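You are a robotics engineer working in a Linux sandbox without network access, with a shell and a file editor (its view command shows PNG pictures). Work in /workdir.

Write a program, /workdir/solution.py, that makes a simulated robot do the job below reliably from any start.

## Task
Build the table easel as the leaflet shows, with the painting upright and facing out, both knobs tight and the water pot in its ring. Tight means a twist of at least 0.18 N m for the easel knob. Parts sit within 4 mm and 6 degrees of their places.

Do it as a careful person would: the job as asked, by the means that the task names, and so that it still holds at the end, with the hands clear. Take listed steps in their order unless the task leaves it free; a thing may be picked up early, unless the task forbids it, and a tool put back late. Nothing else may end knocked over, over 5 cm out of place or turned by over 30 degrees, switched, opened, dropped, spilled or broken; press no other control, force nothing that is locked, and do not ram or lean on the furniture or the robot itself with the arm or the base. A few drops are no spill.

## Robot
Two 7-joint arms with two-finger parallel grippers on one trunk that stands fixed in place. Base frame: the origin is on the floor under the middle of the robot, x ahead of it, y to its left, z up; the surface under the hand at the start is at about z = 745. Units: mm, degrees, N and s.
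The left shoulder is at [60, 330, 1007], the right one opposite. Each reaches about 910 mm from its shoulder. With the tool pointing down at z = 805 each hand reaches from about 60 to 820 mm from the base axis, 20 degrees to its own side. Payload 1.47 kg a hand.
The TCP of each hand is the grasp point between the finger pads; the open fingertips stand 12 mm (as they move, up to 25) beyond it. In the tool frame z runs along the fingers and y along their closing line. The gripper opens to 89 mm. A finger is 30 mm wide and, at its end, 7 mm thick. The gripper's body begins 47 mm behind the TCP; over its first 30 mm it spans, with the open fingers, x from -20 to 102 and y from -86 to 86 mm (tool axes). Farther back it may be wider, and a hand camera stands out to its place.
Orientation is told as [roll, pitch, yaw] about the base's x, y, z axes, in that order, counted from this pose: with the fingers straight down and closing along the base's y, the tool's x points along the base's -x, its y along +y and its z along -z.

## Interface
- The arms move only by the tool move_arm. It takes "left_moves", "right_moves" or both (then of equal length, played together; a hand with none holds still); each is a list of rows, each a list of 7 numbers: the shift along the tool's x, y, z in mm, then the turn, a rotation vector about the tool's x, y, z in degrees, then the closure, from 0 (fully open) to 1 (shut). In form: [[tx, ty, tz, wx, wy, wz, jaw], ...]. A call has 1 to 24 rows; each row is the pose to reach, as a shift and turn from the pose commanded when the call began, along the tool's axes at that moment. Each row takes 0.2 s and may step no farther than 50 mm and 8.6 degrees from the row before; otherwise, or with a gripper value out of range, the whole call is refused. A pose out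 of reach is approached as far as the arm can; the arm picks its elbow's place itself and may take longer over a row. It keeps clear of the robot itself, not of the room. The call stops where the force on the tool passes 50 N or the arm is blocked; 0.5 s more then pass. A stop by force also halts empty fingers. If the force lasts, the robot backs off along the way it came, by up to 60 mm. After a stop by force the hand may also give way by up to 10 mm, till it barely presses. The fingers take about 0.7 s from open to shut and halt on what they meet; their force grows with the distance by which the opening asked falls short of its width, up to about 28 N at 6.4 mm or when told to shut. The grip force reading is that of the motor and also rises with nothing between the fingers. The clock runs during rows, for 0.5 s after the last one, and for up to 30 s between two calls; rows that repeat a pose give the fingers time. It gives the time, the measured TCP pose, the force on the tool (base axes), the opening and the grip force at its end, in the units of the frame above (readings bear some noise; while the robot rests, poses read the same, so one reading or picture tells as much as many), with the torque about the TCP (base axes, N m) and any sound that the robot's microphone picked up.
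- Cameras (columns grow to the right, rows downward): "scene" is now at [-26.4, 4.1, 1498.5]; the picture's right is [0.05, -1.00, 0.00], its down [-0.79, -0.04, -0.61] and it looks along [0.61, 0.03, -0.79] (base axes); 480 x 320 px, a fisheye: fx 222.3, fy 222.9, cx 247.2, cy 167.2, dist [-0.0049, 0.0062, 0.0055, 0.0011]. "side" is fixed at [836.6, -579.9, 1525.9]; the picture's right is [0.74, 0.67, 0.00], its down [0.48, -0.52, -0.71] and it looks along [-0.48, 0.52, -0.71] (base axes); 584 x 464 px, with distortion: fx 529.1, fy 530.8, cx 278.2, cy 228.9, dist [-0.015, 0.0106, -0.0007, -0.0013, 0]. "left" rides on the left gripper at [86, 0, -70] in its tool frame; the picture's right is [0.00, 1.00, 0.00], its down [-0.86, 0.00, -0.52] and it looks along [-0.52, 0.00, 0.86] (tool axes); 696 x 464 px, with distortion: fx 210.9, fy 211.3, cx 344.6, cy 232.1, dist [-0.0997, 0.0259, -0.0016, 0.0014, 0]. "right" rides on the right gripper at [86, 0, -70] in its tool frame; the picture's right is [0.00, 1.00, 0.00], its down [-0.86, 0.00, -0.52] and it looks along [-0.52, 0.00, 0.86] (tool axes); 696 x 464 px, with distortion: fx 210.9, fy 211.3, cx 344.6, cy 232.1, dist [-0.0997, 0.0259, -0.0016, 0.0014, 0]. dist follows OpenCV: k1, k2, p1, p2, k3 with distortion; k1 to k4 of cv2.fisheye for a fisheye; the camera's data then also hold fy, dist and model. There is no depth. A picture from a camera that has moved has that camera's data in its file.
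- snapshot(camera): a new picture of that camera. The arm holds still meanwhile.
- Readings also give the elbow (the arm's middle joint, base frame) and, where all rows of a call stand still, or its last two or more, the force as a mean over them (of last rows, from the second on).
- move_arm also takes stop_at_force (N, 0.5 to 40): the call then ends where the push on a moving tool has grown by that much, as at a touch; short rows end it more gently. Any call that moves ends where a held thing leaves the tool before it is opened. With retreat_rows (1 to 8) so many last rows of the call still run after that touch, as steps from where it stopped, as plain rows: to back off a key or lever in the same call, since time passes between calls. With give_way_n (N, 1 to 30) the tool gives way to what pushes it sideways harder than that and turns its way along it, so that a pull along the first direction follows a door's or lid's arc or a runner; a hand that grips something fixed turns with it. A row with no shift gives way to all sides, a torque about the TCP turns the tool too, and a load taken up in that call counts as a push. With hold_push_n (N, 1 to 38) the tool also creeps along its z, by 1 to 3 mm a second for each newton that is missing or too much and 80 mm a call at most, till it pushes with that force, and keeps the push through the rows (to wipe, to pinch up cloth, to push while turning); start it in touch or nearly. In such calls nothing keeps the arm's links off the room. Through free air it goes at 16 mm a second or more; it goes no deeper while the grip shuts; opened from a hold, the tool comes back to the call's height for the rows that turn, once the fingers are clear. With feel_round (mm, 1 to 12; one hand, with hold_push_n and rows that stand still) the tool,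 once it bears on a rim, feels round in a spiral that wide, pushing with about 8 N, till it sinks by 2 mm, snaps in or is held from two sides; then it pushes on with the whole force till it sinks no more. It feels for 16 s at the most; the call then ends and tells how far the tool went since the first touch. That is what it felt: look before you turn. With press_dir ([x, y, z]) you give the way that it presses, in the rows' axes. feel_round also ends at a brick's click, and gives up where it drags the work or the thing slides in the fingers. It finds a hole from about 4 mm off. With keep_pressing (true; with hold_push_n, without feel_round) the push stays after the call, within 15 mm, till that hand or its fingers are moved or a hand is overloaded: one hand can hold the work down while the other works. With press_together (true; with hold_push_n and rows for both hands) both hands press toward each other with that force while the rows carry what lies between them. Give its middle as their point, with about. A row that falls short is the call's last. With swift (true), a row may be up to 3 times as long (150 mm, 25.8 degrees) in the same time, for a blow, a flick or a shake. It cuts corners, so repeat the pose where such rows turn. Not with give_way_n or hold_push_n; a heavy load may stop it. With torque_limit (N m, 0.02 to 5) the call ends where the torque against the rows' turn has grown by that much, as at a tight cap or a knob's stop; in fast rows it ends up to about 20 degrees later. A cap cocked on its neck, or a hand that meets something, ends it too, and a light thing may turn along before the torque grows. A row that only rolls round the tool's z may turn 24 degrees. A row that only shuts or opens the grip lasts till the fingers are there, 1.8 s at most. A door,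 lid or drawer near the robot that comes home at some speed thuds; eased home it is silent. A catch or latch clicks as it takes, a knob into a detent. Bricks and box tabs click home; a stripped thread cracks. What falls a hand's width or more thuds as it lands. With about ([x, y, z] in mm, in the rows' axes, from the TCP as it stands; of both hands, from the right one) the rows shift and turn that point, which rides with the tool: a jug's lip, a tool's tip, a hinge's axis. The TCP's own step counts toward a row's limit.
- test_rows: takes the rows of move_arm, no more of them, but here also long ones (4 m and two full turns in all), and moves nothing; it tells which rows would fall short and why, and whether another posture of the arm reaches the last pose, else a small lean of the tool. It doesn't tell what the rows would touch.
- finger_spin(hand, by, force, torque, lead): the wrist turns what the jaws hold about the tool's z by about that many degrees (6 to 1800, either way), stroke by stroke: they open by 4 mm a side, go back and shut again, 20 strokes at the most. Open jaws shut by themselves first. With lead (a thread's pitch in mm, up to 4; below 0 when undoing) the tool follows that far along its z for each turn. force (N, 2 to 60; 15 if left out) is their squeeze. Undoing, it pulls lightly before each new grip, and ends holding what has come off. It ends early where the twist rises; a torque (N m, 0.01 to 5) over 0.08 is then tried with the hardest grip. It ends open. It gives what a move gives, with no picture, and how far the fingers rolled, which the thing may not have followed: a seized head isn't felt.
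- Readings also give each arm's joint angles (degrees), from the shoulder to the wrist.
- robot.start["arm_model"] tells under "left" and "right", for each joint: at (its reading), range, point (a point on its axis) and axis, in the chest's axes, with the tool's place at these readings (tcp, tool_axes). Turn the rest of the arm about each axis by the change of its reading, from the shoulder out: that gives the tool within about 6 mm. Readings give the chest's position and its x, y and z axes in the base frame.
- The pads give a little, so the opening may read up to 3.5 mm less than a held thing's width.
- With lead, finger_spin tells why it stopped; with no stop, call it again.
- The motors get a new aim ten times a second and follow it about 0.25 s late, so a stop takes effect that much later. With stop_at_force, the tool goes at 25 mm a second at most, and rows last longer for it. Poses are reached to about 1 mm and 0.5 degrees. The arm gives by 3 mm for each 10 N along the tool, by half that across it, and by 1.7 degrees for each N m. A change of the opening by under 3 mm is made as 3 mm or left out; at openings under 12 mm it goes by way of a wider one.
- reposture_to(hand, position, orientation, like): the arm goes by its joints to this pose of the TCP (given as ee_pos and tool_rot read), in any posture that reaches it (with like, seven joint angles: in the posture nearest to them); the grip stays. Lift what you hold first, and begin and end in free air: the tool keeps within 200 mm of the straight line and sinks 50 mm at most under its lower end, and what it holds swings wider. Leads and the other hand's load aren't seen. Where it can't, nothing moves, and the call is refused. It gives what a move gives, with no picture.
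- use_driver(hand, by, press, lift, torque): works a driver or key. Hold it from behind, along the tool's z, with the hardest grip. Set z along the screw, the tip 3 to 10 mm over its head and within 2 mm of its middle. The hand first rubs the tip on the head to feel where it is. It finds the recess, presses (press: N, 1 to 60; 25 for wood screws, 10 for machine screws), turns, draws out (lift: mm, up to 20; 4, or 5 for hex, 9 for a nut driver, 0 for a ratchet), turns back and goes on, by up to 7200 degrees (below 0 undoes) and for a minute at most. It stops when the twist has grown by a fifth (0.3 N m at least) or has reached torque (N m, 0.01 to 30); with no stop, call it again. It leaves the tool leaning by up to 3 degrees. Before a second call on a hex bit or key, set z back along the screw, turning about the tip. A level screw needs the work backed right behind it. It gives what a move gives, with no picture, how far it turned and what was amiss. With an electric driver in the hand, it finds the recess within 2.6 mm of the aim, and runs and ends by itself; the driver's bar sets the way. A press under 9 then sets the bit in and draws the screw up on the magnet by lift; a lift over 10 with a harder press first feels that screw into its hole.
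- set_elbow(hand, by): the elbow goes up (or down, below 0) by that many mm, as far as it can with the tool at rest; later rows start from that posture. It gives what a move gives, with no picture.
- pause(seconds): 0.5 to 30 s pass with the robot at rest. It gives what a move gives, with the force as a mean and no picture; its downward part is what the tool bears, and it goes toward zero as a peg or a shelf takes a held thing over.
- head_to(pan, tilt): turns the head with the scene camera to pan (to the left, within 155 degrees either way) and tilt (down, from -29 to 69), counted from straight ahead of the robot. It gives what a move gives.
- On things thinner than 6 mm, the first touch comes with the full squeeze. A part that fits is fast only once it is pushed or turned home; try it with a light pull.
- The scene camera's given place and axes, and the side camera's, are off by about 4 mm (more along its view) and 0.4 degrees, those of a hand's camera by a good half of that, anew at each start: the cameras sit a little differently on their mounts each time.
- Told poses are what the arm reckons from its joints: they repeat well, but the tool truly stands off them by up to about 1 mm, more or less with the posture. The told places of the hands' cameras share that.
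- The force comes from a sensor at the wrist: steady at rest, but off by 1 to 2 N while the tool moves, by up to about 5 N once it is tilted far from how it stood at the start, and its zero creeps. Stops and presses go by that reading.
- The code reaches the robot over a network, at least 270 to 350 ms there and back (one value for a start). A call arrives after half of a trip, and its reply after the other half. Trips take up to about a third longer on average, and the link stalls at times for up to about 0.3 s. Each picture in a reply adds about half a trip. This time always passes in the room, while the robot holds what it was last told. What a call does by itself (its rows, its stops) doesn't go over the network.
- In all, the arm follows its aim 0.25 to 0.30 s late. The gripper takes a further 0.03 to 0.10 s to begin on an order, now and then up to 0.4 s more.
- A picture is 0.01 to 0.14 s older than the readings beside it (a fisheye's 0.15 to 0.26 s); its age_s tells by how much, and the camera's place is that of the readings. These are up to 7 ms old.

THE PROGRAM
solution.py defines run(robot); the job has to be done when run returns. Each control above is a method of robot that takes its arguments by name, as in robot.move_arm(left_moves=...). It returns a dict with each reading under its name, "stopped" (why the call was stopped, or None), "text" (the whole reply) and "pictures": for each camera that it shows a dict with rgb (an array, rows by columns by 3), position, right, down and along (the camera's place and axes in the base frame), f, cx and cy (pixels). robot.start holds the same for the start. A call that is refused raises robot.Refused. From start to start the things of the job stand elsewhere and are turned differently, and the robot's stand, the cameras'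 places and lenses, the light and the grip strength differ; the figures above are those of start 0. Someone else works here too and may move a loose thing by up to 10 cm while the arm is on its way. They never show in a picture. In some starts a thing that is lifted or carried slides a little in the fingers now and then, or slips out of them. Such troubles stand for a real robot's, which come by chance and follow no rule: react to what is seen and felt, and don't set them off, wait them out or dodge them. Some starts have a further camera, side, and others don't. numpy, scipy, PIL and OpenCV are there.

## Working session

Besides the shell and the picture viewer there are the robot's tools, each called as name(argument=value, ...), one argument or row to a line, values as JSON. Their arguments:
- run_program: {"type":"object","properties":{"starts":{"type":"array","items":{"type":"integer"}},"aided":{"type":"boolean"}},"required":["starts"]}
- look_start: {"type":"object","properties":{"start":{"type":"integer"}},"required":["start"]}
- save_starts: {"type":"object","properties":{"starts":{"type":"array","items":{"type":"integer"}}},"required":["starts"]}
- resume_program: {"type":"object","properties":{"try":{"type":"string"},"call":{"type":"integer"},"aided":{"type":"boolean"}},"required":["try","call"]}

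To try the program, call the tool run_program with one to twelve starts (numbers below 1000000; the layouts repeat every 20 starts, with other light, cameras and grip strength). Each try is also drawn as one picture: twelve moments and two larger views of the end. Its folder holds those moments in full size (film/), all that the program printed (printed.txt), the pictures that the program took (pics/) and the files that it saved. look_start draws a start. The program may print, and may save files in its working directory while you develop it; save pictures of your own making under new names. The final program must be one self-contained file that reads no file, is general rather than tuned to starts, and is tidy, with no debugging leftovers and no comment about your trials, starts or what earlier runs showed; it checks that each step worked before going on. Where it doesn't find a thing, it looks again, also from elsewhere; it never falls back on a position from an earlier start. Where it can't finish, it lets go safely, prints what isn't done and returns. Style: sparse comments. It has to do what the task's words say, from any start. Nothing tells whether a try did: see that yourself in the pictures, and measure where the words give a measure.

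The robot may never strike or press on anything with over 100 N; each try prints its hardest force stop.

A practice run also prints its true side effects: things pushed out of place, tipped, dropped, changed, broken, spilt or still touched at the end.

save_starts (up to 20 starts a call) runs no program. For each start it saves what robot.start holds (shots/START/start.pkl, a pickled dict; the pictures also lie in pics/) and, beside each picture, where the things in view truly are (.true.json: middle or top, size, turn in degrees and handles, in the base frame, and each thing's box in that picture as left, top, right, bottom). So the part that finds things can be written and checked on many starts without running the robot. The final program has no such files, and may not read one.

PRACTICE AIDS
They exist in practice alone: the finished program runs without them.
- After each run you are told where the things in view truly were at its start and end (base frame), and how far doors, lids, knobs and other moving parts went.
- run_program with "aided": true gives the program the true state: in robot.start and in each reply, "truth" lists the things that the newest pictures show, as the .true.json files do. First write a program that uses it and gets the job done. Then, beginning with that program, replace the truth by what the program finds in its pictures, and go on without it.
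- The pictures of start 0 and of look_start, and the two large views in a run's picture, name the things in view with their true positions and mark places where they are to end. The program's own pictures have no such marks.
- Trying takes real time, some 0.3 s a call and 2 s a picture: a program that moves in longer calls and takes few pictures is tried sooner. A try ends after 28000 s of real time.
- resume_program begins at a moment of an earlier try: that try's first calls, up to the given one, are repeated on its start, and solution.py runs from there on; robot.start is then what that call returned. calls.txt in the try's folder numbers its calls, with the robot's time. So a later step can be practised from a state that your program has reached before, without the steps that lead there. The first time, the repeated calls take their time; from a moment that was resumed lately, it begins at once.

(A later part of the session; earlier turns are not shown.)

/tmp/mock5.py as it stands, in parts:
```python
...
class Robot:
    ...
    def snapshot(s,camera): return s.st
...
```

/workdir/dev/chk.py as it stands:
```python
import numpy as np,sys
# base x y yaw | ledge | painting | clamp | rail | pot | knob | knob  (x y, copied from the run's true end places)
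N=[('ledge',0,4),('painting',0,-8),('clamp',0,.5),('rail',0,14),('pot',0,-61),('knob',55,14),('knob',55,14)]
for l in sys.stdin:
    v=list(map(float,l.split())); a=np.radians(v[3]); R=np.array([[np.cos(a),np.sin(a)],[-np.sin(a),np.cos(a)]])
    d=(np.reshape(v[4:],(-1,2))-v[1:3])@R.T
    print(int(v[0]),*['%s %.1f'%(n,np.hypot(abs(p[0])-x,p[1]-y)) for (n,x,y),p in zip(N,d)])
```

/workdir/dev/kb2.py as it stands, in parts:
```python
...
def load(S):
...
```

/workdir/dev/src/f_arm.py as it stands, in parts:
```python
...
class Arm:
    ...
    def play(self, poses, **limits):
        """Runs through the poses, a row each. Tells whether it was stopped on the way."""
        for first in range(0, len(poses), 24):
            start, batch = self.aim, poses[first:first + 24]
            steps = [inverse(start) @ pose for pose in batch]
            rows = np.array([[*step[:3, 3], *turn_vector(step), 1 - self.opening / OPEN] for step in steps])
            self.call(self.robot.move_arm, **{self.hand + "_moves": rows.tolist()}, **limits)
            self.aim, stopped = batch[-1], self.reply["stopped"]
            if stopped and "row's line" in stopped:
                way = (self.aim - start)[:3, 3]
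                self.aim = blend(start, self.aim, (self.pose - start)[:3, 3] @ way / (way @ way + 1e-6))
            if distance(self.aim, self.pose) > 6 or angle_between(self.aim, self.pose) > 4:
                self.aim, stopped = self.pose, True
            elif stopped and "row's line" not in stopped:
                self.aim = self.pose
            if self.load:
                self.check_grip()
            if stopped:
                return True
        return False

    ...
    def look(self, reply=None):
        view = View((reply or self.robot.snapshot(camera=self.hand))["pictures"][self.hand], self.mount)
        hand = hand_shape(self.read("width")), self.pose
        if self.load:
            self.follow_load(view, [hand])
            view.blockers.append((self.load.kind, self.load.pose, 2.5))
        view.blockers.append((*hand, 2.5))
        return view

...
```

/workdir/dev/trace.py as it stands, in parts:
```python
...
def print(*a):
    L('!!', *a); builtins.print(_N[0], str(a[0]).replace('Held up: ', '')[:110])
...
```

```bash
cd /workdir; python3 dev/chk.py <<'E'
405 526 -74 -96 530 -74 518 -73 527 -73 540 -76 465 -67 535 -130 546 -20
410 428 87 118 425 85 436 91 428 86 415 79 482 115 441 32 389 128
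425 526 -74 -96 529 -74 517 -72 526 -73 540 -75 464 -67 534 -130 546 -20
430 428 86 118 424 84 436 91 427 86 414 79 481 115 441 31 389 127
436 459 -89 -93 462 -89 450 -88 459 -89 473 -89 399 -86 470 -145 476 -35
421 446 -33 -98 450 -33 438 -32 446 -33 460 -34 386 -24 468 20 452 -89
428 399 -72 103 395 -72 408 -69 399 -71 384 -74 459 -58 398 -128 373 -21
432 509 68 -79 512 69 499 66 509 68 523 71 449 56 512 124 533 17
E
```

```text
405 ledge 0.4 painting 0.2 clamp 1.2 rail 0.5 pot 0.7 knob 0.8 knob 0.8
410 ledge 0.5 painting 1.0 clamp 0.9 rail 1.6 pot 0.7 knob 0.5 knob 1.3
425 ledge 1.1 painting 1.6 clamp 1.2 rail 0.5 pot 1.5 knob 0.2 knob 0.8
430 ledge 0.5 painting 1.6 clamp 0.6 rail 1.7 pot 0.9 knob 0.5 knob 1.3
436 ledge 1.0 painting 1.2 clamp 0.5 rail 0.7 pot 0.9 knob 0.4 knob 0.2
421 ledge 0.6 painting 0.1 clamp 0.5 rail 1.0 pot 0.7 knob 0.7 knob 0.5
428 ledge 0.9 painting 1.7 clamp 1.2 rail 1.8 pot 0.6 knob 0.8 knob 0.6
432 ledge 1.0 painting 2.2 clamp 0.5 rail 0.4 pot 0.4 knob 0.7 knob 0.4
```

View /workdir/runs/053_start428/film.png

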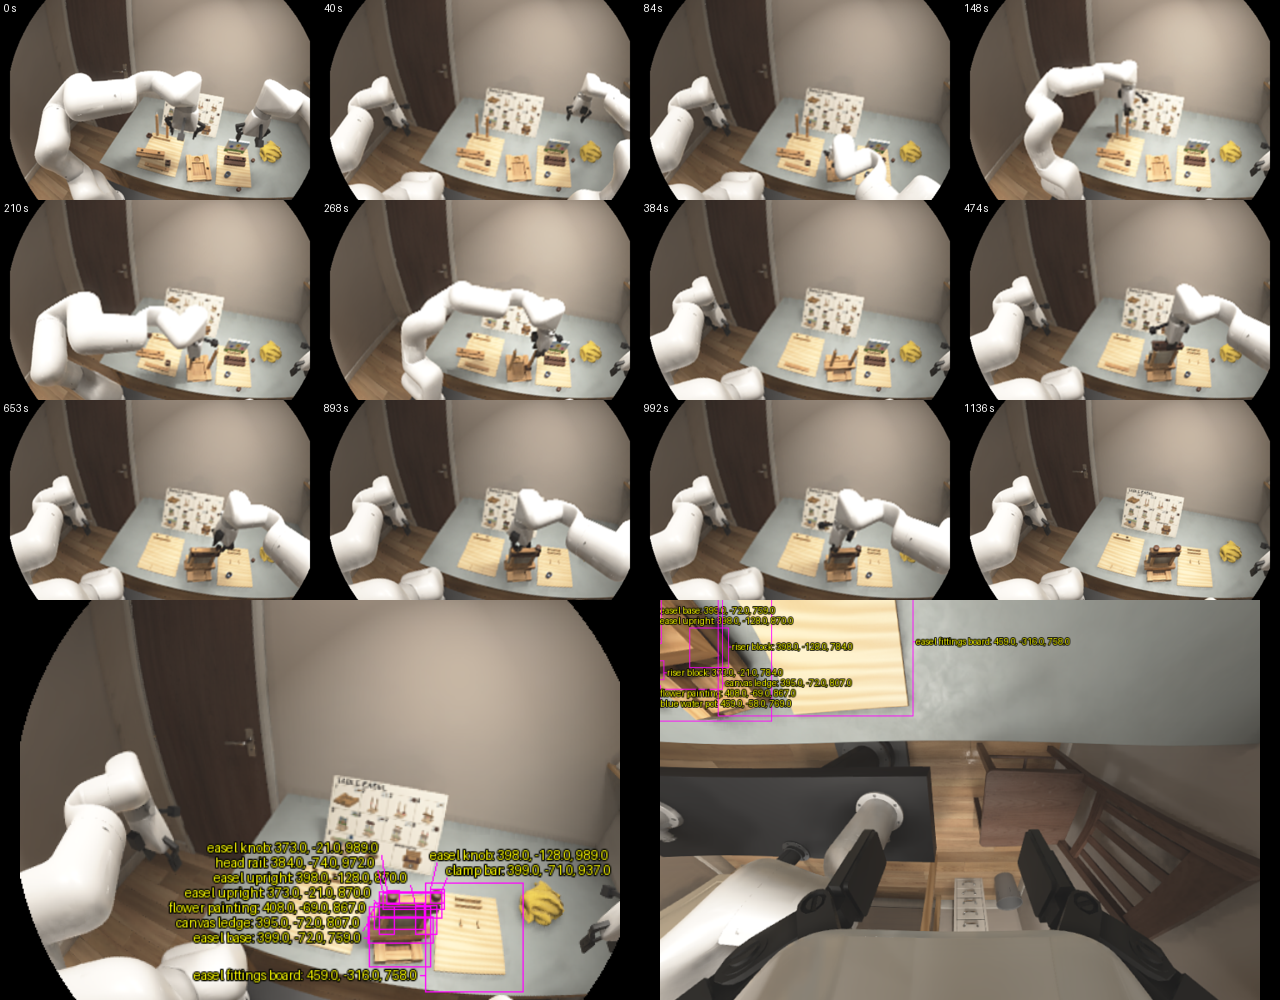

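run_program(
  starts=[420,422,423,424,426,427,429,431],
)

```text
start 420: the program ran to its end; ended at 2135 s after 926 calls; force stops 0; side effects: none; picture: runs/054_start420/film.png
truly, at the start (base frame, mm): easel base middle [444.0, -14.0, 759.0], turned 176.0 degrees; easel upright middle [525.0, 290.0, 872.0], turned -90.0 degrees; riser block middle [524.0, 339.0, 764.0], turned -116.0 degrees; easel upright middle [525.0, 220.0, 872.0], turned -90.0 degrees; riser block middle [500.0, 145.0, 764.0], turned -39.0 degrees; canvas ledge middle [408.0, 277.0, 765.0], turned -180.0 degrees; flower painting middle [520.0, -260.0, 813.0], turned -90.0 degrees; clamp bar middle [403.0, -378.0, 767.0], turned 86.0 degrees; head rail middle [290.0, 221.0, 766.0], turned -90.0 degrees; blue water pot middle [367.0, -207.0, 771.0], turned 101.0 degrees; easel knob middle [489.0, -377.0, 765.0], turned -10.0 degrees; easel knob middle [272.0, -422.0, 757.0], turned -166.0 degrees; easel parts board middle [410.0, 221.0, 761.0], turned -90.0 degrees; easel fittings board middle [410.0, -260.0, 758.0], turned -90.0 degrees; easel leaflet middle [706.0, -83.0, 878.0], turned -82.0 degrees
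truly, at the end (base frame, mm): easel base middle [382.0, 74.0, 779.0], turned 146.0 degrees; easel upright middle [580.0, -146.0, 775.0], turned -170.0 degrees; riser block middle [463.0, 4.0, 761.0], turned -151.0 degrees; easel upright middle [581.0, -155.0, 884.0], turned -70.0 degrees; riser block middle [404.0, 64.0, 775.0], turned 56.0 degrees; canvas ledge middle [417.0, -69.0, 757.0], turned -152.0 degrees; flower painting middle [576.0, -66.0, 752.0], turned 88.0 degrees; clamp bar middle [581.0, -78.0, 835.0], turned -77.0 degrees; head rail middle [599.0, -250.0, 820.0], turned 98.0 degrees; blue water pot middle [305.0, 44.0, 762.0], turned 20.0 degrees; easel knob middle [603.0, -272.0, 874.0], turned -173.0 degrees; easel knob middle [601.0, -263.0, 765.0], turned -27.0 degrees; yellow t-shirt middle [555.0, -586.0, 773.0], its own corners (two of the hem, then the upper outer ends) [[492.0, -568.0, 747.0], [521.0, -655.0, 747.0], [551.0, -682.0, 746.0], [511.0, -504.0, 746.0]], the middle of its top edge [655.0, -607.0, 747.0], 20% lying open; easel fittings board middle [410.0, -261.0, 758.0], turned -90.0 degrees; easel parts board middle [403.0, 244.0, 761.0], turned -87.0 degrees
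Held up: the fingers missed the riser.
Held up: the fingers missed the riser.
A knob is tightened with 0.26 N m.
A knob is tightened with 0.26 N m.
Held up: the water pot slipped out of the fingers.
Held up: the water pot slipped out of the fingers.
Held up: the fingers missed the water pot.
Held up: there is no free way for the left hand.
Held up: the water pot is no longer where it was.
Held up: the water pot is no longer where it was.
Held up: the water pot is no longer where it was.
Held up: the water pot is no longer where it was.
Held up: no water pot is to be seen.
Held up: the water pot is no longer where it was.
Held up: the water pot is no longer where it was.
Held up: no water pot is to be seen.
Held up: the water pot is no longer where it was.
Held up: the water pot is no longer where it was.
Held up: the water pot is no longer where it was.
Held up: the water pot is no longer where it was.
Held up: the water pot is no longer where it was.
Held up: the water pot is no longer where it was.
Stopped, as the water pot is no longer where it was. Not in place: water pot.

start 422: the program ran to its end; ended at 1131 s after 545 calls; force stops 0; side effects: none; picture: runs/054_start422/film.png
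truly, at the start (base frame, mm): easel base middle [456.0, -10.0, 759.0], turned 82.0 degrees; easel upright middle [575.0, 290.0, 872.0], turned -90.0 degrees; riser block middle [482.0, 300.0, 764.0], turned 89.0 degrees; easel upright middle [575.0, 220.0, 872.0], turned -90.0 degrees; riser block middle [485.0, 209.0, 764.0], turned 16.0 degrees; canvas ledge middle [422.0, 220.0, 765.0], turned -90.0 degrees; flower painting middle [570.0, -260.0, 813.0], turned -90.0 degrees; clamp bar middle [425.0, -333.0, 767.0], turned -90.0 degrees; head rail middle [340.0, 220.0, 766.0], turned -90.0 degrees; blue water pot middle [322.0, -204.0, 771.0], turned 132.0 degrees; easel knob middle [489.0, -417.0, 757.0], turned 159.0 degrees; easel knob middle [329.0, -427.0, 757.0], turned 77.0 degrees; easel fittings board middle [460.0, -260.0, 758.0], turned -90.0 degrees; easel parts board middle [460.0, 220.0, 761.0], turned -90.0 degrees
truly, at the end (base frame, mm): easel base middle [456.0, -10.0, 759.0], turned 82.0 degrees; easel upright middle [450.0, 47.0, 870.0], turned -100.0 degrees; riser block middle [450.0, 46.0, 784.0], turned -9.0 degrees; easel upright middle [434.0, -62.0, 870.0], turned 81.0 degrees; riser block middle [434.0, -62.0, 784.0], turned -98.0 degrees; canvas ledge middle [452.0, -9.0, 807.0], turned 82.0 degrees; flower painting middle [465.0, -9.0, 867.0], turned 81.0 degrees; clamp bar middle [455.0, -10.0, 937.0], turned 82.0 degrees; head rail middle [441.0, -8.0, 972.0], turned -98.0 degrees; blue water pot middle [516.0, -20.0, 769.0], turned -175.0 degrees; easel knob middle [433.0, -62.0, 989.0], turned 90.0 degrees; easel knob middle [449.0, 46.0, 989.0], turned 22.0 degrees
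A knob is tightened with 0.26 N m.
A knob is tightened with 0.28 N m.
The easel is built.

start 423: the program ran to its end; ended at 1073 s after 551 calls; force stops 0; side effects: none; picture: runs/054_start423/film.png
truly, at the start (base frame, mm): easel base middle [531.0, 23.0, 759.0], turned -99.0 degrees; easel upright middle [621.0, 335.0, 872.0], turned -95.0 degrees; riser block middle [505.0, 409.0, 761.0], turned 23.0 degrees; easel upright middle [616.0, 265.0, 872.0], turned -95.0 degrees; riser block middle [571.0, 262.0, 764.0], turned -163.0 degrees; canvas ledge middle [463.0, 278.0, 765.0], turned -95.0 degrees; flower painting middle [626.0, -206.0, 813.0], turned -90.0 degrees; clamp bar middle [537.0, -206.0, 773.0], turned -90.0 degrees; head rail middle [381.0, 285.0, 766.0], turned -95.0 degrees; blue water pot middle [459.0, -199.0, 771.0], turned -96.0 degrees; easel knob middle [704.0, -255.0, 757.0], turned 155.0 degrees; easel knob middle [387.0, -256.0, 765.0], turned -109.0 degrees; easel fittings board middle [516.0, -206.0, 758.0], turned -90.0 degrees; easel parts board middle [501.0, 275.0, 761.0], turned -95.0 degrees
truly, at the end (base frame, mm): easel base middle [531.0, 23.0, 759.0], turned -99.0 degrees; easel upright middle [553.0, 75.0, 870.0], turned 80.0 degrees; riser block middle [553.0, 75.0, 784.0], turned -9.0 degrees; easel upright middle [536.0, -33.0, 870.0], turned -99.0 degrees; riser block middle [536.0, -34.0, 784.0], turned 171.0 degrees; canvas ledge middle [535.0, 23.0, 807.0], turned -99.0 degrees; flower painting middle [523.0, 23.0, 867.0], turned -99.0 degrees; clamp bar middle [531.0, 23.0, 937.0], turned -99.0 degrees; head rail middle [545.0, 22.0, 972.0], turned 82.0 degrees; blue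 water pot middle [471.0, 32.0, 769.0], turned 115.0 degrees; easel knob middle [553.0, 75.0, 989.0], turned 35.0 degrees; easel knob middle [536.0, -33.0, 989.0], turned -142.0 degrees
Held up: the fingers missed the riser.
A knob is tightened with 0.27 N m.
A knob is tightened with 0.29 N m.
The easel is built.

start 424: the program ran to its end; ended at 1080 s after 552 calls; force stops 0; side effects: none; picture: runs/054_start424/film.png
truly, at the start (base frame, mm): easel base middle [446.0, 12.0, 759.0], turned -105.0 degrees; easel upright middle [618.0, 368.0, 872.0], turned -88.0 degrees; riser block middle [534.0, 327.0, 764.0], turned 97.0 degrees; easel upright middle [620.0, 298.0, 872.0], turned -88.0 degrees; riser block middle [614.0, 249.0, 764.0], turned 82.0 degrees; canvas ledge middle [467.0, 293.0, 765.0], turned -88.0 degrees; flower painting middle [648.0, -252.0, 813.0], turned -89.0 degrees; clamp bar middle [559.0, -253.0, 773.0], turned -89.0 degrees; head rail middle [385.0, 290.0, 766.0], turned -88.0 degrees; blue water pot middle [496.0, -190.0, 771.0], turned 93.0 degrees; easel knob middle [408.0, -272.0, 765.0], turned 137.0 degrees; easel knob middle [345.0, -312.0, 757.0], turned -103.0 degrees; easel parts board middle [505.0, 294.0, 761.0], turned -88.0 degrees; easel fittings board middle [538.0, -253.0, 758.0], turned -89.0 degrees
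truly, at the end (base frame, mm): easel base middle [446.0, 12.0, 759.0], turned -106.0 degrees; easel upright middle [475.0, 62.0, 870.0], turned 73.0 degrees; riser block middle [474.0, 62.0, 784.0], turned 164.0 degrees; easel upright middle [445.0, -44.0, 870.0], turned 74.0 degrees; riser block middle [445.0, -44.0, 784.0], turned 74.0 degrees; canvas ledge middle [450.0, 12.0, 807.0], turned -106.0 degrees; flower painting middle [439.0, 16.0, 867.0], turned -106.0 degrees; clamp bar middle [447.0, 13.0, 937.0], turned -106.0 degrees; head rail middle [460.0, 8.0, 972.0], turned 75.0 degrees; blue water pot middle [387.0, 30.0, 769.0], turned 4.0 degrees; easel knob middle [445.0, -44.0, 989.0], turned -63.0 degrees; easel knob middle [475.0, 62.0, 989.0], turned -9.0 degrees
A knob is tightened with 0.25 N m.
A knob is tightened with 0.26 N m.
The easel is built.

start 426: the program ran to its end; ended at 989 s after 508 calls; force stops 0; side effects: none; picture: runs/054_start426/film.png
truly, at the start (base frame, mm): easel base middle [464.0, 4.0, 759.0], turned -88.0 degrees; easel upright middle [567.0, 297.0, 872.0], turned -93.0 degrees; riser block middle [550.0, 355.0, 762.0], turned 85.0 degrees; easel upright middle [564.0, 227.0, 872.0], turned -93.0 degrees; riser block middle [541.0, 154.0, 764.0], turned 118.0 degrees; canvas ledge middle [411.0, 235.0, 765.0], turned -93.0 degrees; flower painting middle [570.0, -260.0, 813.0], turned -90.0 degrees; clamp bar middle [471.0, -291.0, 773.0], turned -89.0 degrees; head rail middle [329.0, 239.0, 766.0], turned -93.0 degrees; blue water pot middle [370.0, -228.0, 771.0], turned 105.0 degrees; easel knob middle [297.0, -283.0, 759.0], turned -88.0 degrees; easel knob middle [445.0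, -402.0, 757.0], turned -77.0 degrees; easel fittings board middle [460.0, -260.0, 758.0], turned -90.0 degrees; easel parts board middle [449.0, 233.0, 761.0], turned -93.0 degrees
truly, at the end (base frame, mm): easel base middle [464.0, 4.0, 759.0], turned -88.0 degrees; easel upright middle [476.0, 59.0, 870.0], turned -90.0 degrees; riser block middle [476.0, 59.0, 784.0], turned -88.0 degrees; easel upright middle [480.0, -50.0, 870.0], turned -88.0 degrees; riser block middle [479.0, -50.0, 784.0], turned 92.0 degrees; canvas ledge middle [467.0, 4.0, 807.0], turned -88.0 degrees; flower painting middle [456.0, 5.0, 867.0], turned -88.0 degrees; clamp bar middle [464.0, 4.0, 937.0], turned -88.0 degrees; head rail middle [478.0, 5.0, 972.0], turned -87.0 degrees; blue water pot middle [403.0, 1.0, 769.0], turned -24.0 degrees; easel knob middle [480.0, -50.0, 989.0], turned -7.0 degrees; easel knob middle [476.0, 59.0, 989.0], turned 94.0 degrees
A knob is tightened with 0.27 N m.
A knob is tightened with 0.29 N m.
The easel is built.

start 427: the program ran to its end; ended at 981 s after 512 calls; force stops 0; side effects: none; picture: runs/054_start427/film.png
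truly, at the start (base frame, mm): easel base middle [556.0, -26.0, 759.0], turned -77.0 degrees; easel upright middle [675.0, 290.0, 872.0], turned -90.0 degrees; riser block middle [676.0, 386.0, 756.0], turned 33.0 degrees; easel upright middle [675.0, 220.0, 872.0], turned -90.0 degrees; riser block middle [683.0, 162.0, 764.0], turned 33.0 degrees; canvas ledge middle [544.0, 295.0, 765.0], turned -90.0 degrees; flower painting middle [670.0, -260.0, 813.0], turned -90.0 degrees; clamp bar middle [581.0, -260.0, 773.0], turned -90.0 degrees; head rail middle [440.0, 220.0, 766.0], turned -90.0 degrees; blue water pot middle [448.0, -207.0, 771.0], turned -148.0 degrees; easel knob middle [516.0, -321.0, 765.0], turned -117.0 degrees; easel knob middle [494.0, -422.0, 757.0], turned 52.0 degrees; easel parts board middle [560.0, 220.0, 761.0], turned -90.0 degrees; easel fittings board middle [560.0, -260.0, 758.0], turned -90.0 degrees
truly, at the end (base frame, mm): easel base middle [555.0, -26.0, 759.0], turned -78.0 degrees; easel upright middle [557.0, 31.0, 870.0], turned -79.0 degrees; riser block middle [557.0, 31.0, 784.0], turned 12.0 degrees; easel upright middle [581.0, -76.0, 870.0], turned -78.0 degrees; riser block middle [581.0, -76.0, 784.0], turned 12.0 degrees; canvas ledge middle [559.0, -25.0, 807.0], turned -78.0 degrees; flower painting middle [546.0, -27.0, 867.0], turned -78.0 degrees; clamp bar middle [556.0, -25.0, 937.0], turned -78.0 degrees; head rail middle [570.0, -22.0, 972.0], turned -77.0 degrees; blue water pot middle [497.0, -38.0, 769.0], turned 30.0 degrees; easel knob middle [581.0, -76.0, 989.0], turned -33.0 degrees; easel knob middle [557.0, 31.0, 989.0], turned 172.0 degrees
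A knob is tightened with 0.29 N m.
A knob is tightened with 0.27 N m.
The easel is built.

start 429: the program ran to its end; ended at 1028 s after 516 calls; force stops 0; side effects: none; picture: runs/054_start429/film.png
truly, at the start (base frame, mm): easel base middle [483.0, 73.0, 759.0], turned -95.0 degrees; easel upright middle [575.0, 390.0, 872.0], turned -90.0 degrees; riser block middle [488.0, 484.0, 756.0], turned -107.0 degrees; easel upright middle [575.0, 320.0, 872.0], turned -90.0 degrees; riser block middle [513.0, 271.0, 764.0], turned 8.0 degrees; canvas ledge middle [423.0, 348.0, 765.0], turned 87.0 degrees; flower painting middle [570.0, -160.0, 813.0], turned -90.0 degrees; clamp bar middle [508.0, -230.0, 772.0], turned 92.0 degrees; head rail middle [340.0, 320.0, 766.0], turned -90.0 degrees; blue water pot middle [485.0, -92.0, 771.0], turned 51.0 degrees; easel knob middle [392.0, -304.0, 757.0], turned -106.0 degrees; easel knob middle [638.0, -281.0, 757.0], turned -137.0 degrees; easel fittings board middle [460.0, -160.0, 758.0], turned -90.0 degrees; easel parts board middle [460.0, 320.0, 761.0], turned -90.0 degrees; easel leaflet middle [759.0, 130.0, 878.0], turned -84.0 degrees
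truly, at the end (base frame, mm): easel base middle [483.0, 74.0, 759.0], turned -95.0 degrees; easel upright middle [502.0, 127.0, 870.0], turned 84.0 degrees; riser block middle [501.0, 127.0, 784.0], turned -5.0 degrees; easel upright middle [492.0, 18.0, 870.0], turned 84.0 degrees; riser block middle [491.0, 17.0, 784.0], turned -6.0 degrees; canvas ledge middle [486.0, 73.0, 807.0], turned -95.0 degrees; flower painting middle [474.0, 75.0, 867.0], turned -95.0 degrees; clamp bar middle [483.0, 73.0, 937.0], turned -95.0 degrees; head rail middle [497.0, 73.0, 972.0], turned 86.0 degrees; blue water pot middle [422.0, 79.0, 769.0], turned -92.0 degrees; easel knob middle [502.0, 127.0, 989.0], turned -83.0 degrees; easel knob middle [492.0, 18.0, 989.0], turned -13.0 degrees; easel parts board middle [460.0, 320.0, 761.0], turned -90.0 degrees
A knob is tightened with 0.29 N m.
A knob is tightened with 0.27 N m.
The easel is built.

start 431: the program ran to its end; ended at 1013 s after 514 calls; force stops 0; side effects: none; picture: runs/054_start431/film.png
truly, at the start (base frame, mm): easel base middle [452.0, 68.0, 759.0], turned -86.0 degrees; easel upright middle [571.0, 403.0, 872.0], turned -89.0 degrees; riser block middle [463.0, 385.0, 764.0], turned 124.0 degrees; easel upright middle [573.0, 333.0, 872.0], turned -89.0 degrees; riser block middle [503.0, 311.0, 764.0], turned -89.0 degrees; canvas ledge middle [465.0, 470.0, 763.0], turned 13.0 degrees; flower painting middle [570.0, -160.0, 813.0], turned -90.0 degrees; clamp bar middle [465.0, -213.0, 772.0], turned 5.0 degrees; head rail middle [338.0, 327.0, 766.0], turned -89.0 degrees; blue water pot middle [408.0, -105.0, 771.0], turned -95.0 degrees; easel knob middle [435.0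, -316.0, 757.0], turned -41.0 degrees; easel knob middle [609.0, -235.0, 765.0], turned 127.0 degrees; easel fittings board middle [460.0, -160.0, 758.0], turned -90.0 degrees; easel parts board middle [458.0, 330.0, 761.0], turned -89.0 degrees
truly, at the end (base frame, mm): easel base middle [451.0, 68.0, 759.0], turned -86.0 degrees; easel upright middle [461.0, 124.0, 870.0], turned -88.0 degrees; riser block middle [461.0, 124.0, 784.0], turned 92.0 degrees; easel upright middle [469.0, 15.0, 870.0], turned -87.0 degrees; riser block middle [468.0, 14.0, 784.0], turned 94.0 degrees; canvas ledge middle [455.0, 68.0, 807.0], turned -86.0 degrees; flower painting middle [443.0, 68.0, 867.0], turned -86.0 degrees; clamp bar middle [451.0, 68.0, 937.0], turned -86.0 degrees; head rail middle [465.0, 70.0, 972.0], turned 95.0 degrees; blue water pot middle [391.0, 64.0, 769.0], turned 77.0 degrees; easel knob middle [461.0, 124.0, 989.0], turned -107.0 degrees; easel knob middle [469.0, 15.0, 989.0], turned -98.0 degrees; easel parts board middle [458.0, 330.0, 761.0], turned -89.0 degrees
A knob is tightened with 0.26 N m.
A knob is tightened with 0.27 N m.
The easel is built.
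```

View /workdir/runs/054_start420/film.png

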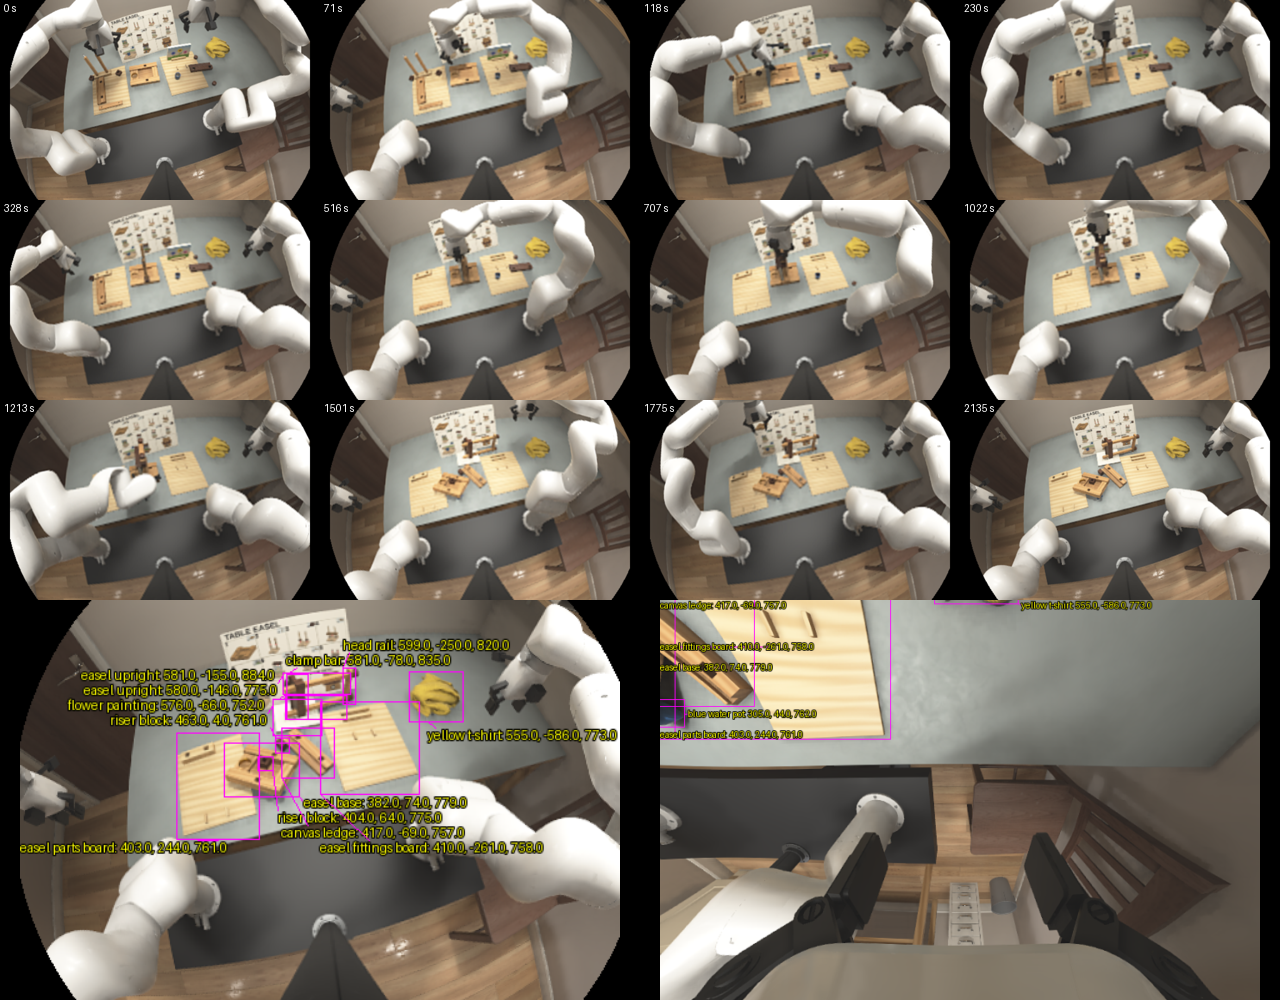

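```bash
cd /workdir; cat /tmp/m.py; python3 - <<'E'
import json,glob,numpy as np
for f in sorted(glob.glob('/workdir/runs/054_start420/pics/*.json')):
    n=int(f.split('/')[-1][:3])
    if 500<n<700:
        j=json.load(open(f)); print(f.split('/')[-1][:-5], [round(x) for x in j['position']], np.round(j['along'],2).tolist(), end='; ')
E
echo; sed -n 500,660p runs/054_start420/calls.txt | awk '{printf "%s %s %s| ", $1,$2,$4}' | sed 's/move_arm/m/g; s/snapshot/S/g'
```

```text
import sys,cv2,numpy as np
d=sys.argv[1]; names=sys.argv[2:]
ims=[]
for n in names:
    im=cv2.imread(f'{d}/pics/{n}.png'); cv2.putText(im,n,(5,20),0,0.7,(0,255,255),2); ims.append(im)
while len(ims)%2: ims.append(ims[0]*0)
cv2.imwrite('/tmp/m.png',np.vstack([np.hstack(ims[i:i+2]) for i in range(0,len(ims),2)]))
585_right [575, 3, 1114] [-0.47, -0.21, -0.86]; 587_right [583, 113, 1114] [-0.47, -0.21, -0.86]; 589_right [367, -108, 1006] [0.26, -0.45, -0.86]; 591_right [295, -184, 1007] [0.26, -0.45, -0.86]; 595_right [434, -327, 884] [-0.4, 0.72, -0.56]; 599_right [412, -307, 826] [-0.34, 0.75, -0.56]; 604_right [356, -262, 1005] [-0.21, 0.47, -0.86]; 606_right [460, -279, 1005] [-0.21, 0.47, -0.86]; 608_right [375, -338, 1005] [-0.21, 0.47, -0.86]; 610_right [472, -199, 1002] [-0.48, -0.19, -0.85]; 612_right [493, -96, 1072] [-0.48, -0.19, -0.85]; 614_right [549, -183, 1002] [-0.48, -0.19, -0.85]; 620_left [351, -243, 921] [0.39, 0.32, -0.86]; 624_left [337, -217, 861] [0.49, 0.18, -0.85]; 626_left [337, -217, 911] [0.49, 0.18, -0.85]; 631_left [324, 94, 1006] [0.27, 0.44, -0.85]; 633_left [281, -1, 1035] [0.27, 0.44, -0.85]; 635_left [246, 96, 1006] [0.27, 0.44, -0.85]; 637_left [376, 14, 1068] [-0.15, 0.5, -0.86]; 639_left [416, -83, 1118] [-0.15, 0.5, -0.86]; 641_left [320, -42, 1029] [-0.14, 0.5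, -0.86]; 644_left [301, -61, 909] [0.25, 0.62, -0.74]; 651_left [431, -38, 1118] [-0.15, 0.49, -0.86]; 653_left [330, -63, 1068] [-0.15, 0.49, -0.86]; 655_left [384, 25, 1118] [-0.15, 0.49, -0.86]; 657_left [431, 375, 1117] [-0.51, 0.0, -0.86]; 659_left [560, 416, 1116] [-0.52, -0.0, -0.86]; 661_left [620, 105, 1116] [-0.52, -0.0, -0.85]; 663_left [362, 156, 1116] [-0.52, -0.0, -0.86]; 668_right [340, -385, 1115] [-0.52, -0.0, -0.86]; 670_right [639, -394, 1115] [-0.52, -0.0, -0.86]; 672_right [580, -175, 1114] [-0.52, -0.0, -0.86]; 674_right [400, -115, 1114] [-0.52, -0.0, -0.86]; 677_left [514, 137, 1000] [-0.41, -0.32, -0.85]; 679_left [432, 200, 1000] [-0.4, -0.33, -0.86]; 681_left [532, 216, 1000] [-0.4, -0.32, -0.86]; 683_left [520, 286, 1115] [-0.52, -0.0, -0.85]; 685_left [651, 326, 1115] [-0.52, -0.0, -0.85]; 687_left [710, 16, 1116] [-0.52, -0.0, -0.86]; 689_left [451, 65, 1116] [-0.52, 0.0, -0.86]; 693_right [430, -294, 1115] [-0.52, -0.01, -0.85]; 695_right [730, -304, 1115] [-0.52, -0.01, -0.85]; 697_right [669, -85, 1115] [-0.52, -0.01, -0.85]; 699_right [490, -24, 1114] [-0.52, -0.01, -0.86]; 
500 998.8 m| 501 1000.1 m| 502 1002.9 m| 503 1004.0 m| 504 1005.2 m| 505 1008.4 m| 506 1009.7 m| 507 1012.4 m| 508 1013.5 m| 509 1015.3 m| 510 1018.8 m| 511 1020.5 m| 512 1022.2 m| 513 1023.9 m| 514 1025.6 m| 515 1027.2 m| 516 1028.9 m| 517 1030.6 m| 518 1032.3 m| 519 1034.0 m| 520 1035.7 m| 521 1037.4 m| 522 1038.7 m| 523 1041.4 m| 524 1042.9 m| 525 1044.3 m| 526 1046.7 m| 527 1048.4 m| 528 1050.1 m| 529 1051.8 m| 530 1053.5 m| 531 1055.1 m| 532 1056.8 m| 533 1058.5 m| 534 1059.8 m| 535 1061.4 m| 536 1061.8 S| 537 1063.6 m| 538 1064.0 S| 539 1072.0 m| 540 1072.4 S| 541 1074.4 m| 542 1074.7 S| 543 1085.4 m| 544 1087.5 m| 545 1087.8 S| 546 1089.2 m| 547 1092.3 m| 548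 1093.8 m| 549 1094.2 S| 550 1096.2 m| 551 1097.5 pause| 552 1100.3 m| 553 1102.0 m| 554 1102.3 S| 555 1104.3 m| 556 1104.7 S| 557 1106.6 m| 558 1107.0 S| 559 1117.4 m| 560 1117.8 S| 561 1119.7 m| 562 1120.0 S| 563 1121.8 m| 564 1122.2 S| 565 1139.7 m| 566 1141.2 set_elbow| 567 1147.9 m| 568 1152.2 m| 569 1152.5 S| 570 1154.2 m| 571 1157.5 m| 572 1159.5 m| 573 1159.9 S| 574 1162.0 m| 575 1162.4 S| 576 1169.3 m| 577 1170.6 pause| 578 1172.4 m| 579 1174.1 m| 580 1174.5 S| 581 1176.4 m| 582 1176.7 S| 583 1178.6 m| 584 1178.9 S| 585 1194.9 m| 586 1195.3 S| 587 1197.5 m| 588 1197.9 S| 589 1199.8 m| 590 1200.1 S| 591 1213.5 m| 592 1213.8 S| 593 1215.8 m| 594 1217.8 m| 595 1218.9 m| 596 1220.6 m| 597 1234.0 m| 598 1242.9 m| 599 1243.2 S| 600 1245.9 m| 601 1246.2 S| 602 1248.2 m| 603 1248.5 S| 604 1266.7 m| 605 1267.0 S| 606 1269.7 m| 607 1270.0 S| 608 1273.1 m| 609 1273.4 S| 610 1276.9 m| 611 1277.2 S| 612 1280.9 m| 613 1282.5 set_elbow| 614 1285.5 m| 615 1285.8 S| 616 1289.6 m| 617 1290.0 S| 618 1293.4 m| 619 1293.8 S| 620 1296.2 m| 621 1296.5 S| 622 1309.1 m| 623 1313.3 m| 624 1313.6 S| 625 1315.5 m| 626 1315.9 S| 627 1318.5 m| 628 1318.9 S| 629 1335.7 m| 630 1336.1 S| 631 1338.0 m| 632 1338.3 S| 633 1341.4 m| 634 1341.8 S| 635 1345.2 m| 636 1345.6 S| 637 1349.6 m| 638 1352.2 m| 639 1352.6 S| 640 1356.4 m| 641 1356.8 S| 642 1359.5 m| 643 1359.8 S| 644 1362.8 m| 645 1363.2 S| 646 1379.6 m| 647 1381.0 set_elbow| 648 1385.5 m| 649 1385.9 S| 650 1388.5 m| 651 1388.9 S| 652 1391.0 m| 653 1391.3 S| 654 1406.9 m| 655 1407.2 S| 656 1409.1 m| 657 1409.4 S| 658 1412.5 m| 659 1412.9 S| 660 1416.4 m| 
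```

```bash
cd /workdir; python3 /tmp/m.py runs/054_start420 626_left 631_left 635_left 641_left 644_left 651_left; ls runs/054_start420/film; cat runs/054_start420/printed.txt | head -12
```

```text
00_0s.png
01_71s.png
02_118s.png
03_230s.png
04_328s.png
05_516s.png
06_707s.png
07_1022s.png
08_1213s.png
09_1501s.png
10_1775s.png
11_2135s.png
Held up: the fingers missed the riser.
Held up: the fingers missed the riser.
A knob is tightened with 0.26 N m.
A knob is tightened with 0.26 N m.
Held up: the water pot slipped out of the fingers.
Held up: the water pot slipped out of the fingers.
Held up: the fingers missed the water pot.
Held up: there is no free way for the left hand.
Held up: the water pot is no longer where it was.
Held up: the water pot is no longer where it was.
Held up: the water pot is no longer where it was.
Held up: the water pot is no longer where it was.
```

View /tmp/m.png

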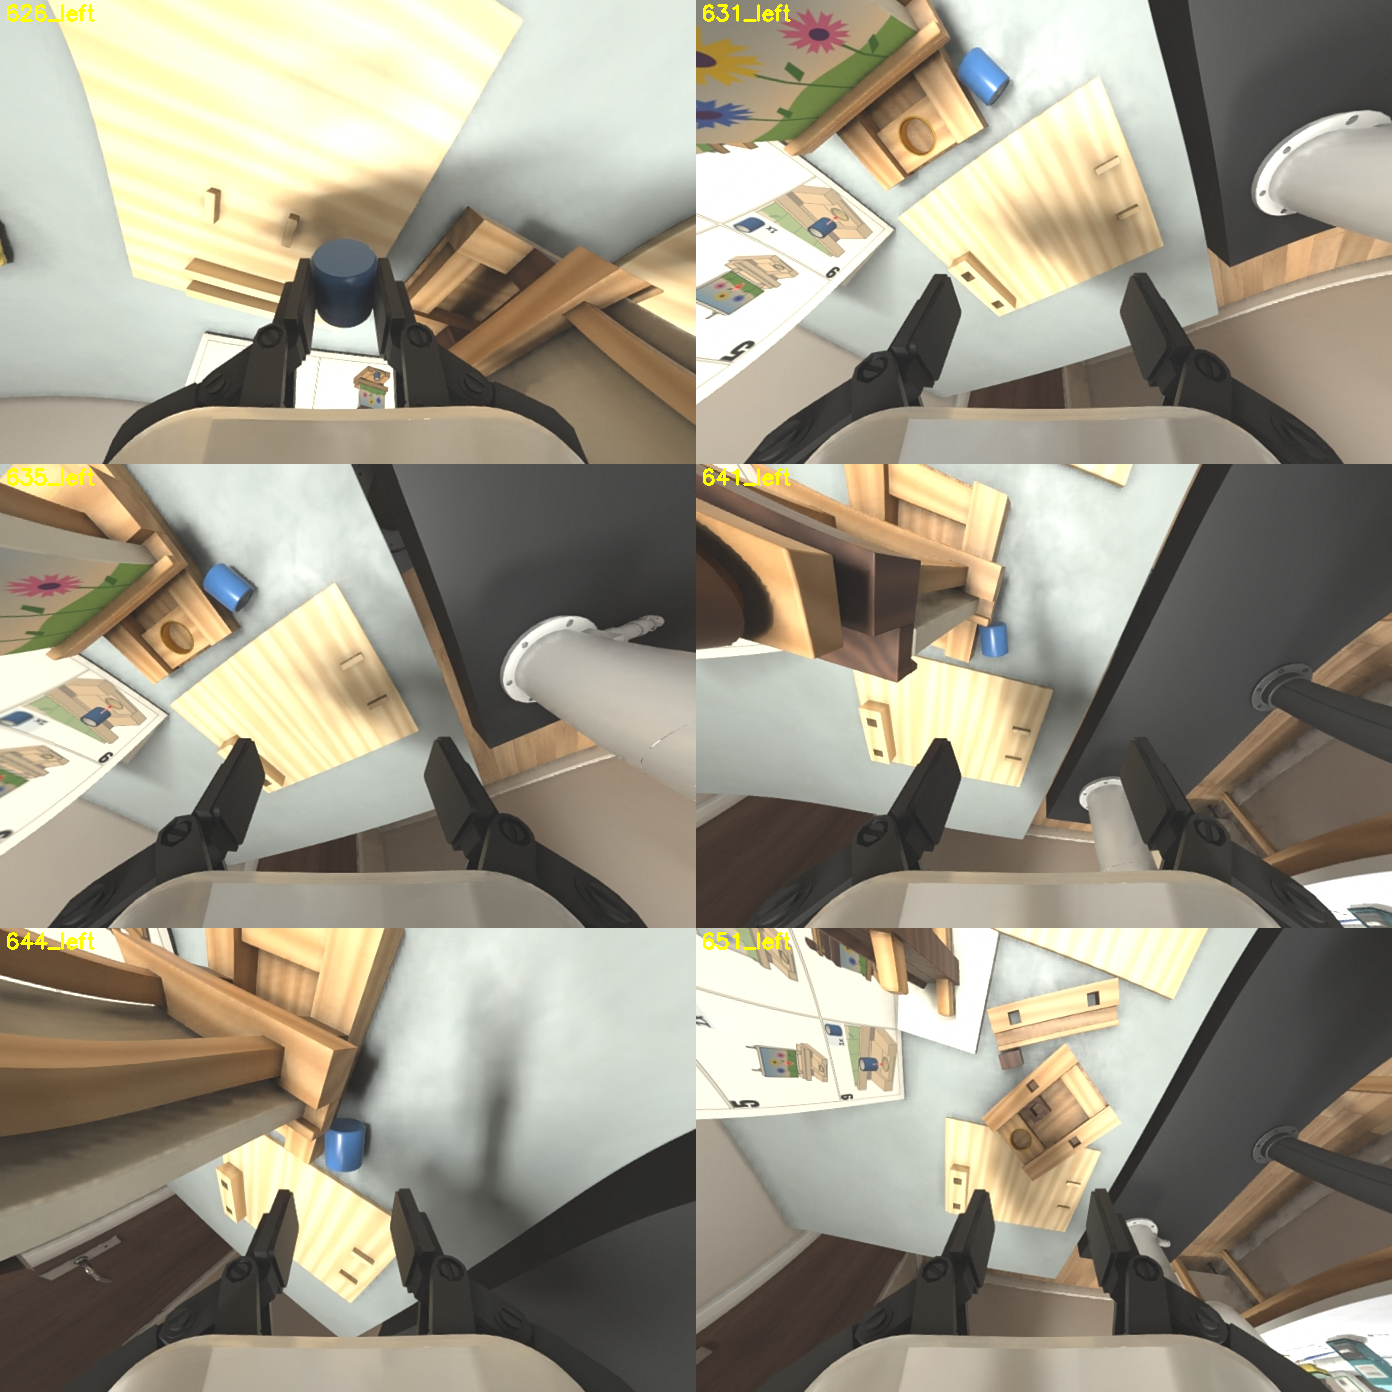

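```bash
cd /workdir; cat > solution.py <<'E'
def run(robot):
    print(robot.start["text"])
    for camera in ("scene", "left", "right"):
        robot.snapshot(camera=camera)
E
```

```text
(no output)
```

resume_program(
  try="054_start420",
  call=594,
  aided=true,
)

```text
start 420: the program ran to its end; ended at 1220 s after 3 calls; force stops 0; side effects: ea post1 is still touched; ea clamp is still touched; picture: runs/055_start420/film.png
truly, at the start (base frame, mm): easel base middle [444.0, -14.0, 759.0], turned 176.0 degrees; easel upright middle [525.0, 290.0, 872.0], turned -90.0 degrees; riser block middle [524.0, 339.0, 764.0], turned -116.0 degrees; easel upright middle [525.0, 220.0, 872.0], turned -90.0 degrees; riser block middle [500.0, 145.0, 764.0], turned -39.0 degrees; canvas ledge middle [408.0, 277.0, 765.0], turned -180.0 degrees; flower painting middle [520.0, -260.0, 813.0], turned -90.0 degrees; clamp bar middle [403.0, -378.0, 767.0], turned 86.0 degrees; head rail middle [290.0, 221.0, 766.0], turned -90.0 degrees; blue water pot middle [367.0, -207.0, 771.0], turned 101.0 degrees; easel knob middle [489.0, -377.0, 765.0], turned -10.0 degrees; easel knob middle [272.0, -422.0, 757.0], turned -166.0 degrees; easel parts board middle [410.0, 221.0, 761.0], turned -90.0 degrees; easel fittings board middle [410.0, -260.0, 758.0], turned -90.0 degrees; easel leaflet middle [706.0, -83.0, 878.0], turned -82.0 degrees
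truly, at the end (base frame, mm): easel base middle [445.0, -14.0, 761.0], turned 175.0 degrees; easel upright middle [505.0, -31.0, 870.0], turned -96.0 degrees; riser block middle [500.0, -32.0, 784.0], turned -94.0 degrees; easel upright middle [396.0, -22.0, 876.0], turned 174.0 degrees; riser block middle [390.0, -23.0, 788.0], turned 86.0 degrees; canvas ledge middle [447.0, -17.0, 809.0], turned 175.0 degrees; flower painting middle [450.0, -4.0, 869.0], turned 175.0 degrees; clamp bar middle [456.0, -13.0, 939.0], turned 175.0 degrees; head rail middle [457.0, -25.0, 975.0], turned -4.0 degrees; blue water pot middle [356.0, 44.0, 762.0], turned 15.0 degrees; easel knob middle [403.0, -21.0, 996.0], turned -61.0 degrees; easel knob middle [512.0, -30.0, 989.0], turned 169.0 degrees; easel parts board middle [408.0, 220.0, 761.0], turned -90.0 degrees; easel fittings board middle [410.0, -260.0, 758.0], turned -90.0 degrees; easel leaflet middle [706.0, -83.0, 878.0], turned -82.0 degrees; yellow t-shirt middle [555.0, -586.0, 773.0], its own corners (two of the hem, then the upper outer ends) [[492.0, -568.0, 747.0], [521.0, -655.0, 747.0], [551.0, -682.0, 746.0], [511.0, -504.0, 746.0]], the middle of its top edge [655.0, -607.0, 747.0], 20% lying open
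t: 1217.8
left_ee_pos: [355.4, 46.0, 830.6]
left_tool_rot: [-0.2, 0.1, 106.2]
left_wrist_force: [-2.0, 0.1, -0.5]
left_moment: [-0.04, -0.13, -0.18]
left_width: 54.1
left_grip_force: 0.0
left_joint angles: [-1.6, 2.2, 45.4, 140.3, -2.8, 38.0, -27.7]
left_elbow: [108.9, 293.9, 1298.1]
right_ee_pos: [250.6, -529.4, 1059.8]
right_tool_rot: [-0.1, 0.1, -179.8]
right_wrist_force: [0.1, 0.3, 0.8]
right_moment: [-0.06, 0.01, 0.01]
right_width: 89.0
right_grip_force: 0.0
right_joint angles: [-35.7, -40.6, -7.3, 136.0, -4.7, 84.3, -41.0]
right_elbow: [-65.9, -247.0, 1263.0]
left joints allow a turn about the tool's z of: [190.0, -200.0]
chest position: [-0.1, -0.1, 1006.9]
chest axes: [[1.0, 0.0, 0.0001], [0.0, 1.0, 0.0], [-0.0001, 0.0, 1.0]]
head pan, tilt: [-15.3, 68.8]
stopped in row 6 (left hand): the force on the tool changed by as much as was asked; the commanded pose now lies on the row's line, as far along as the tool got
```

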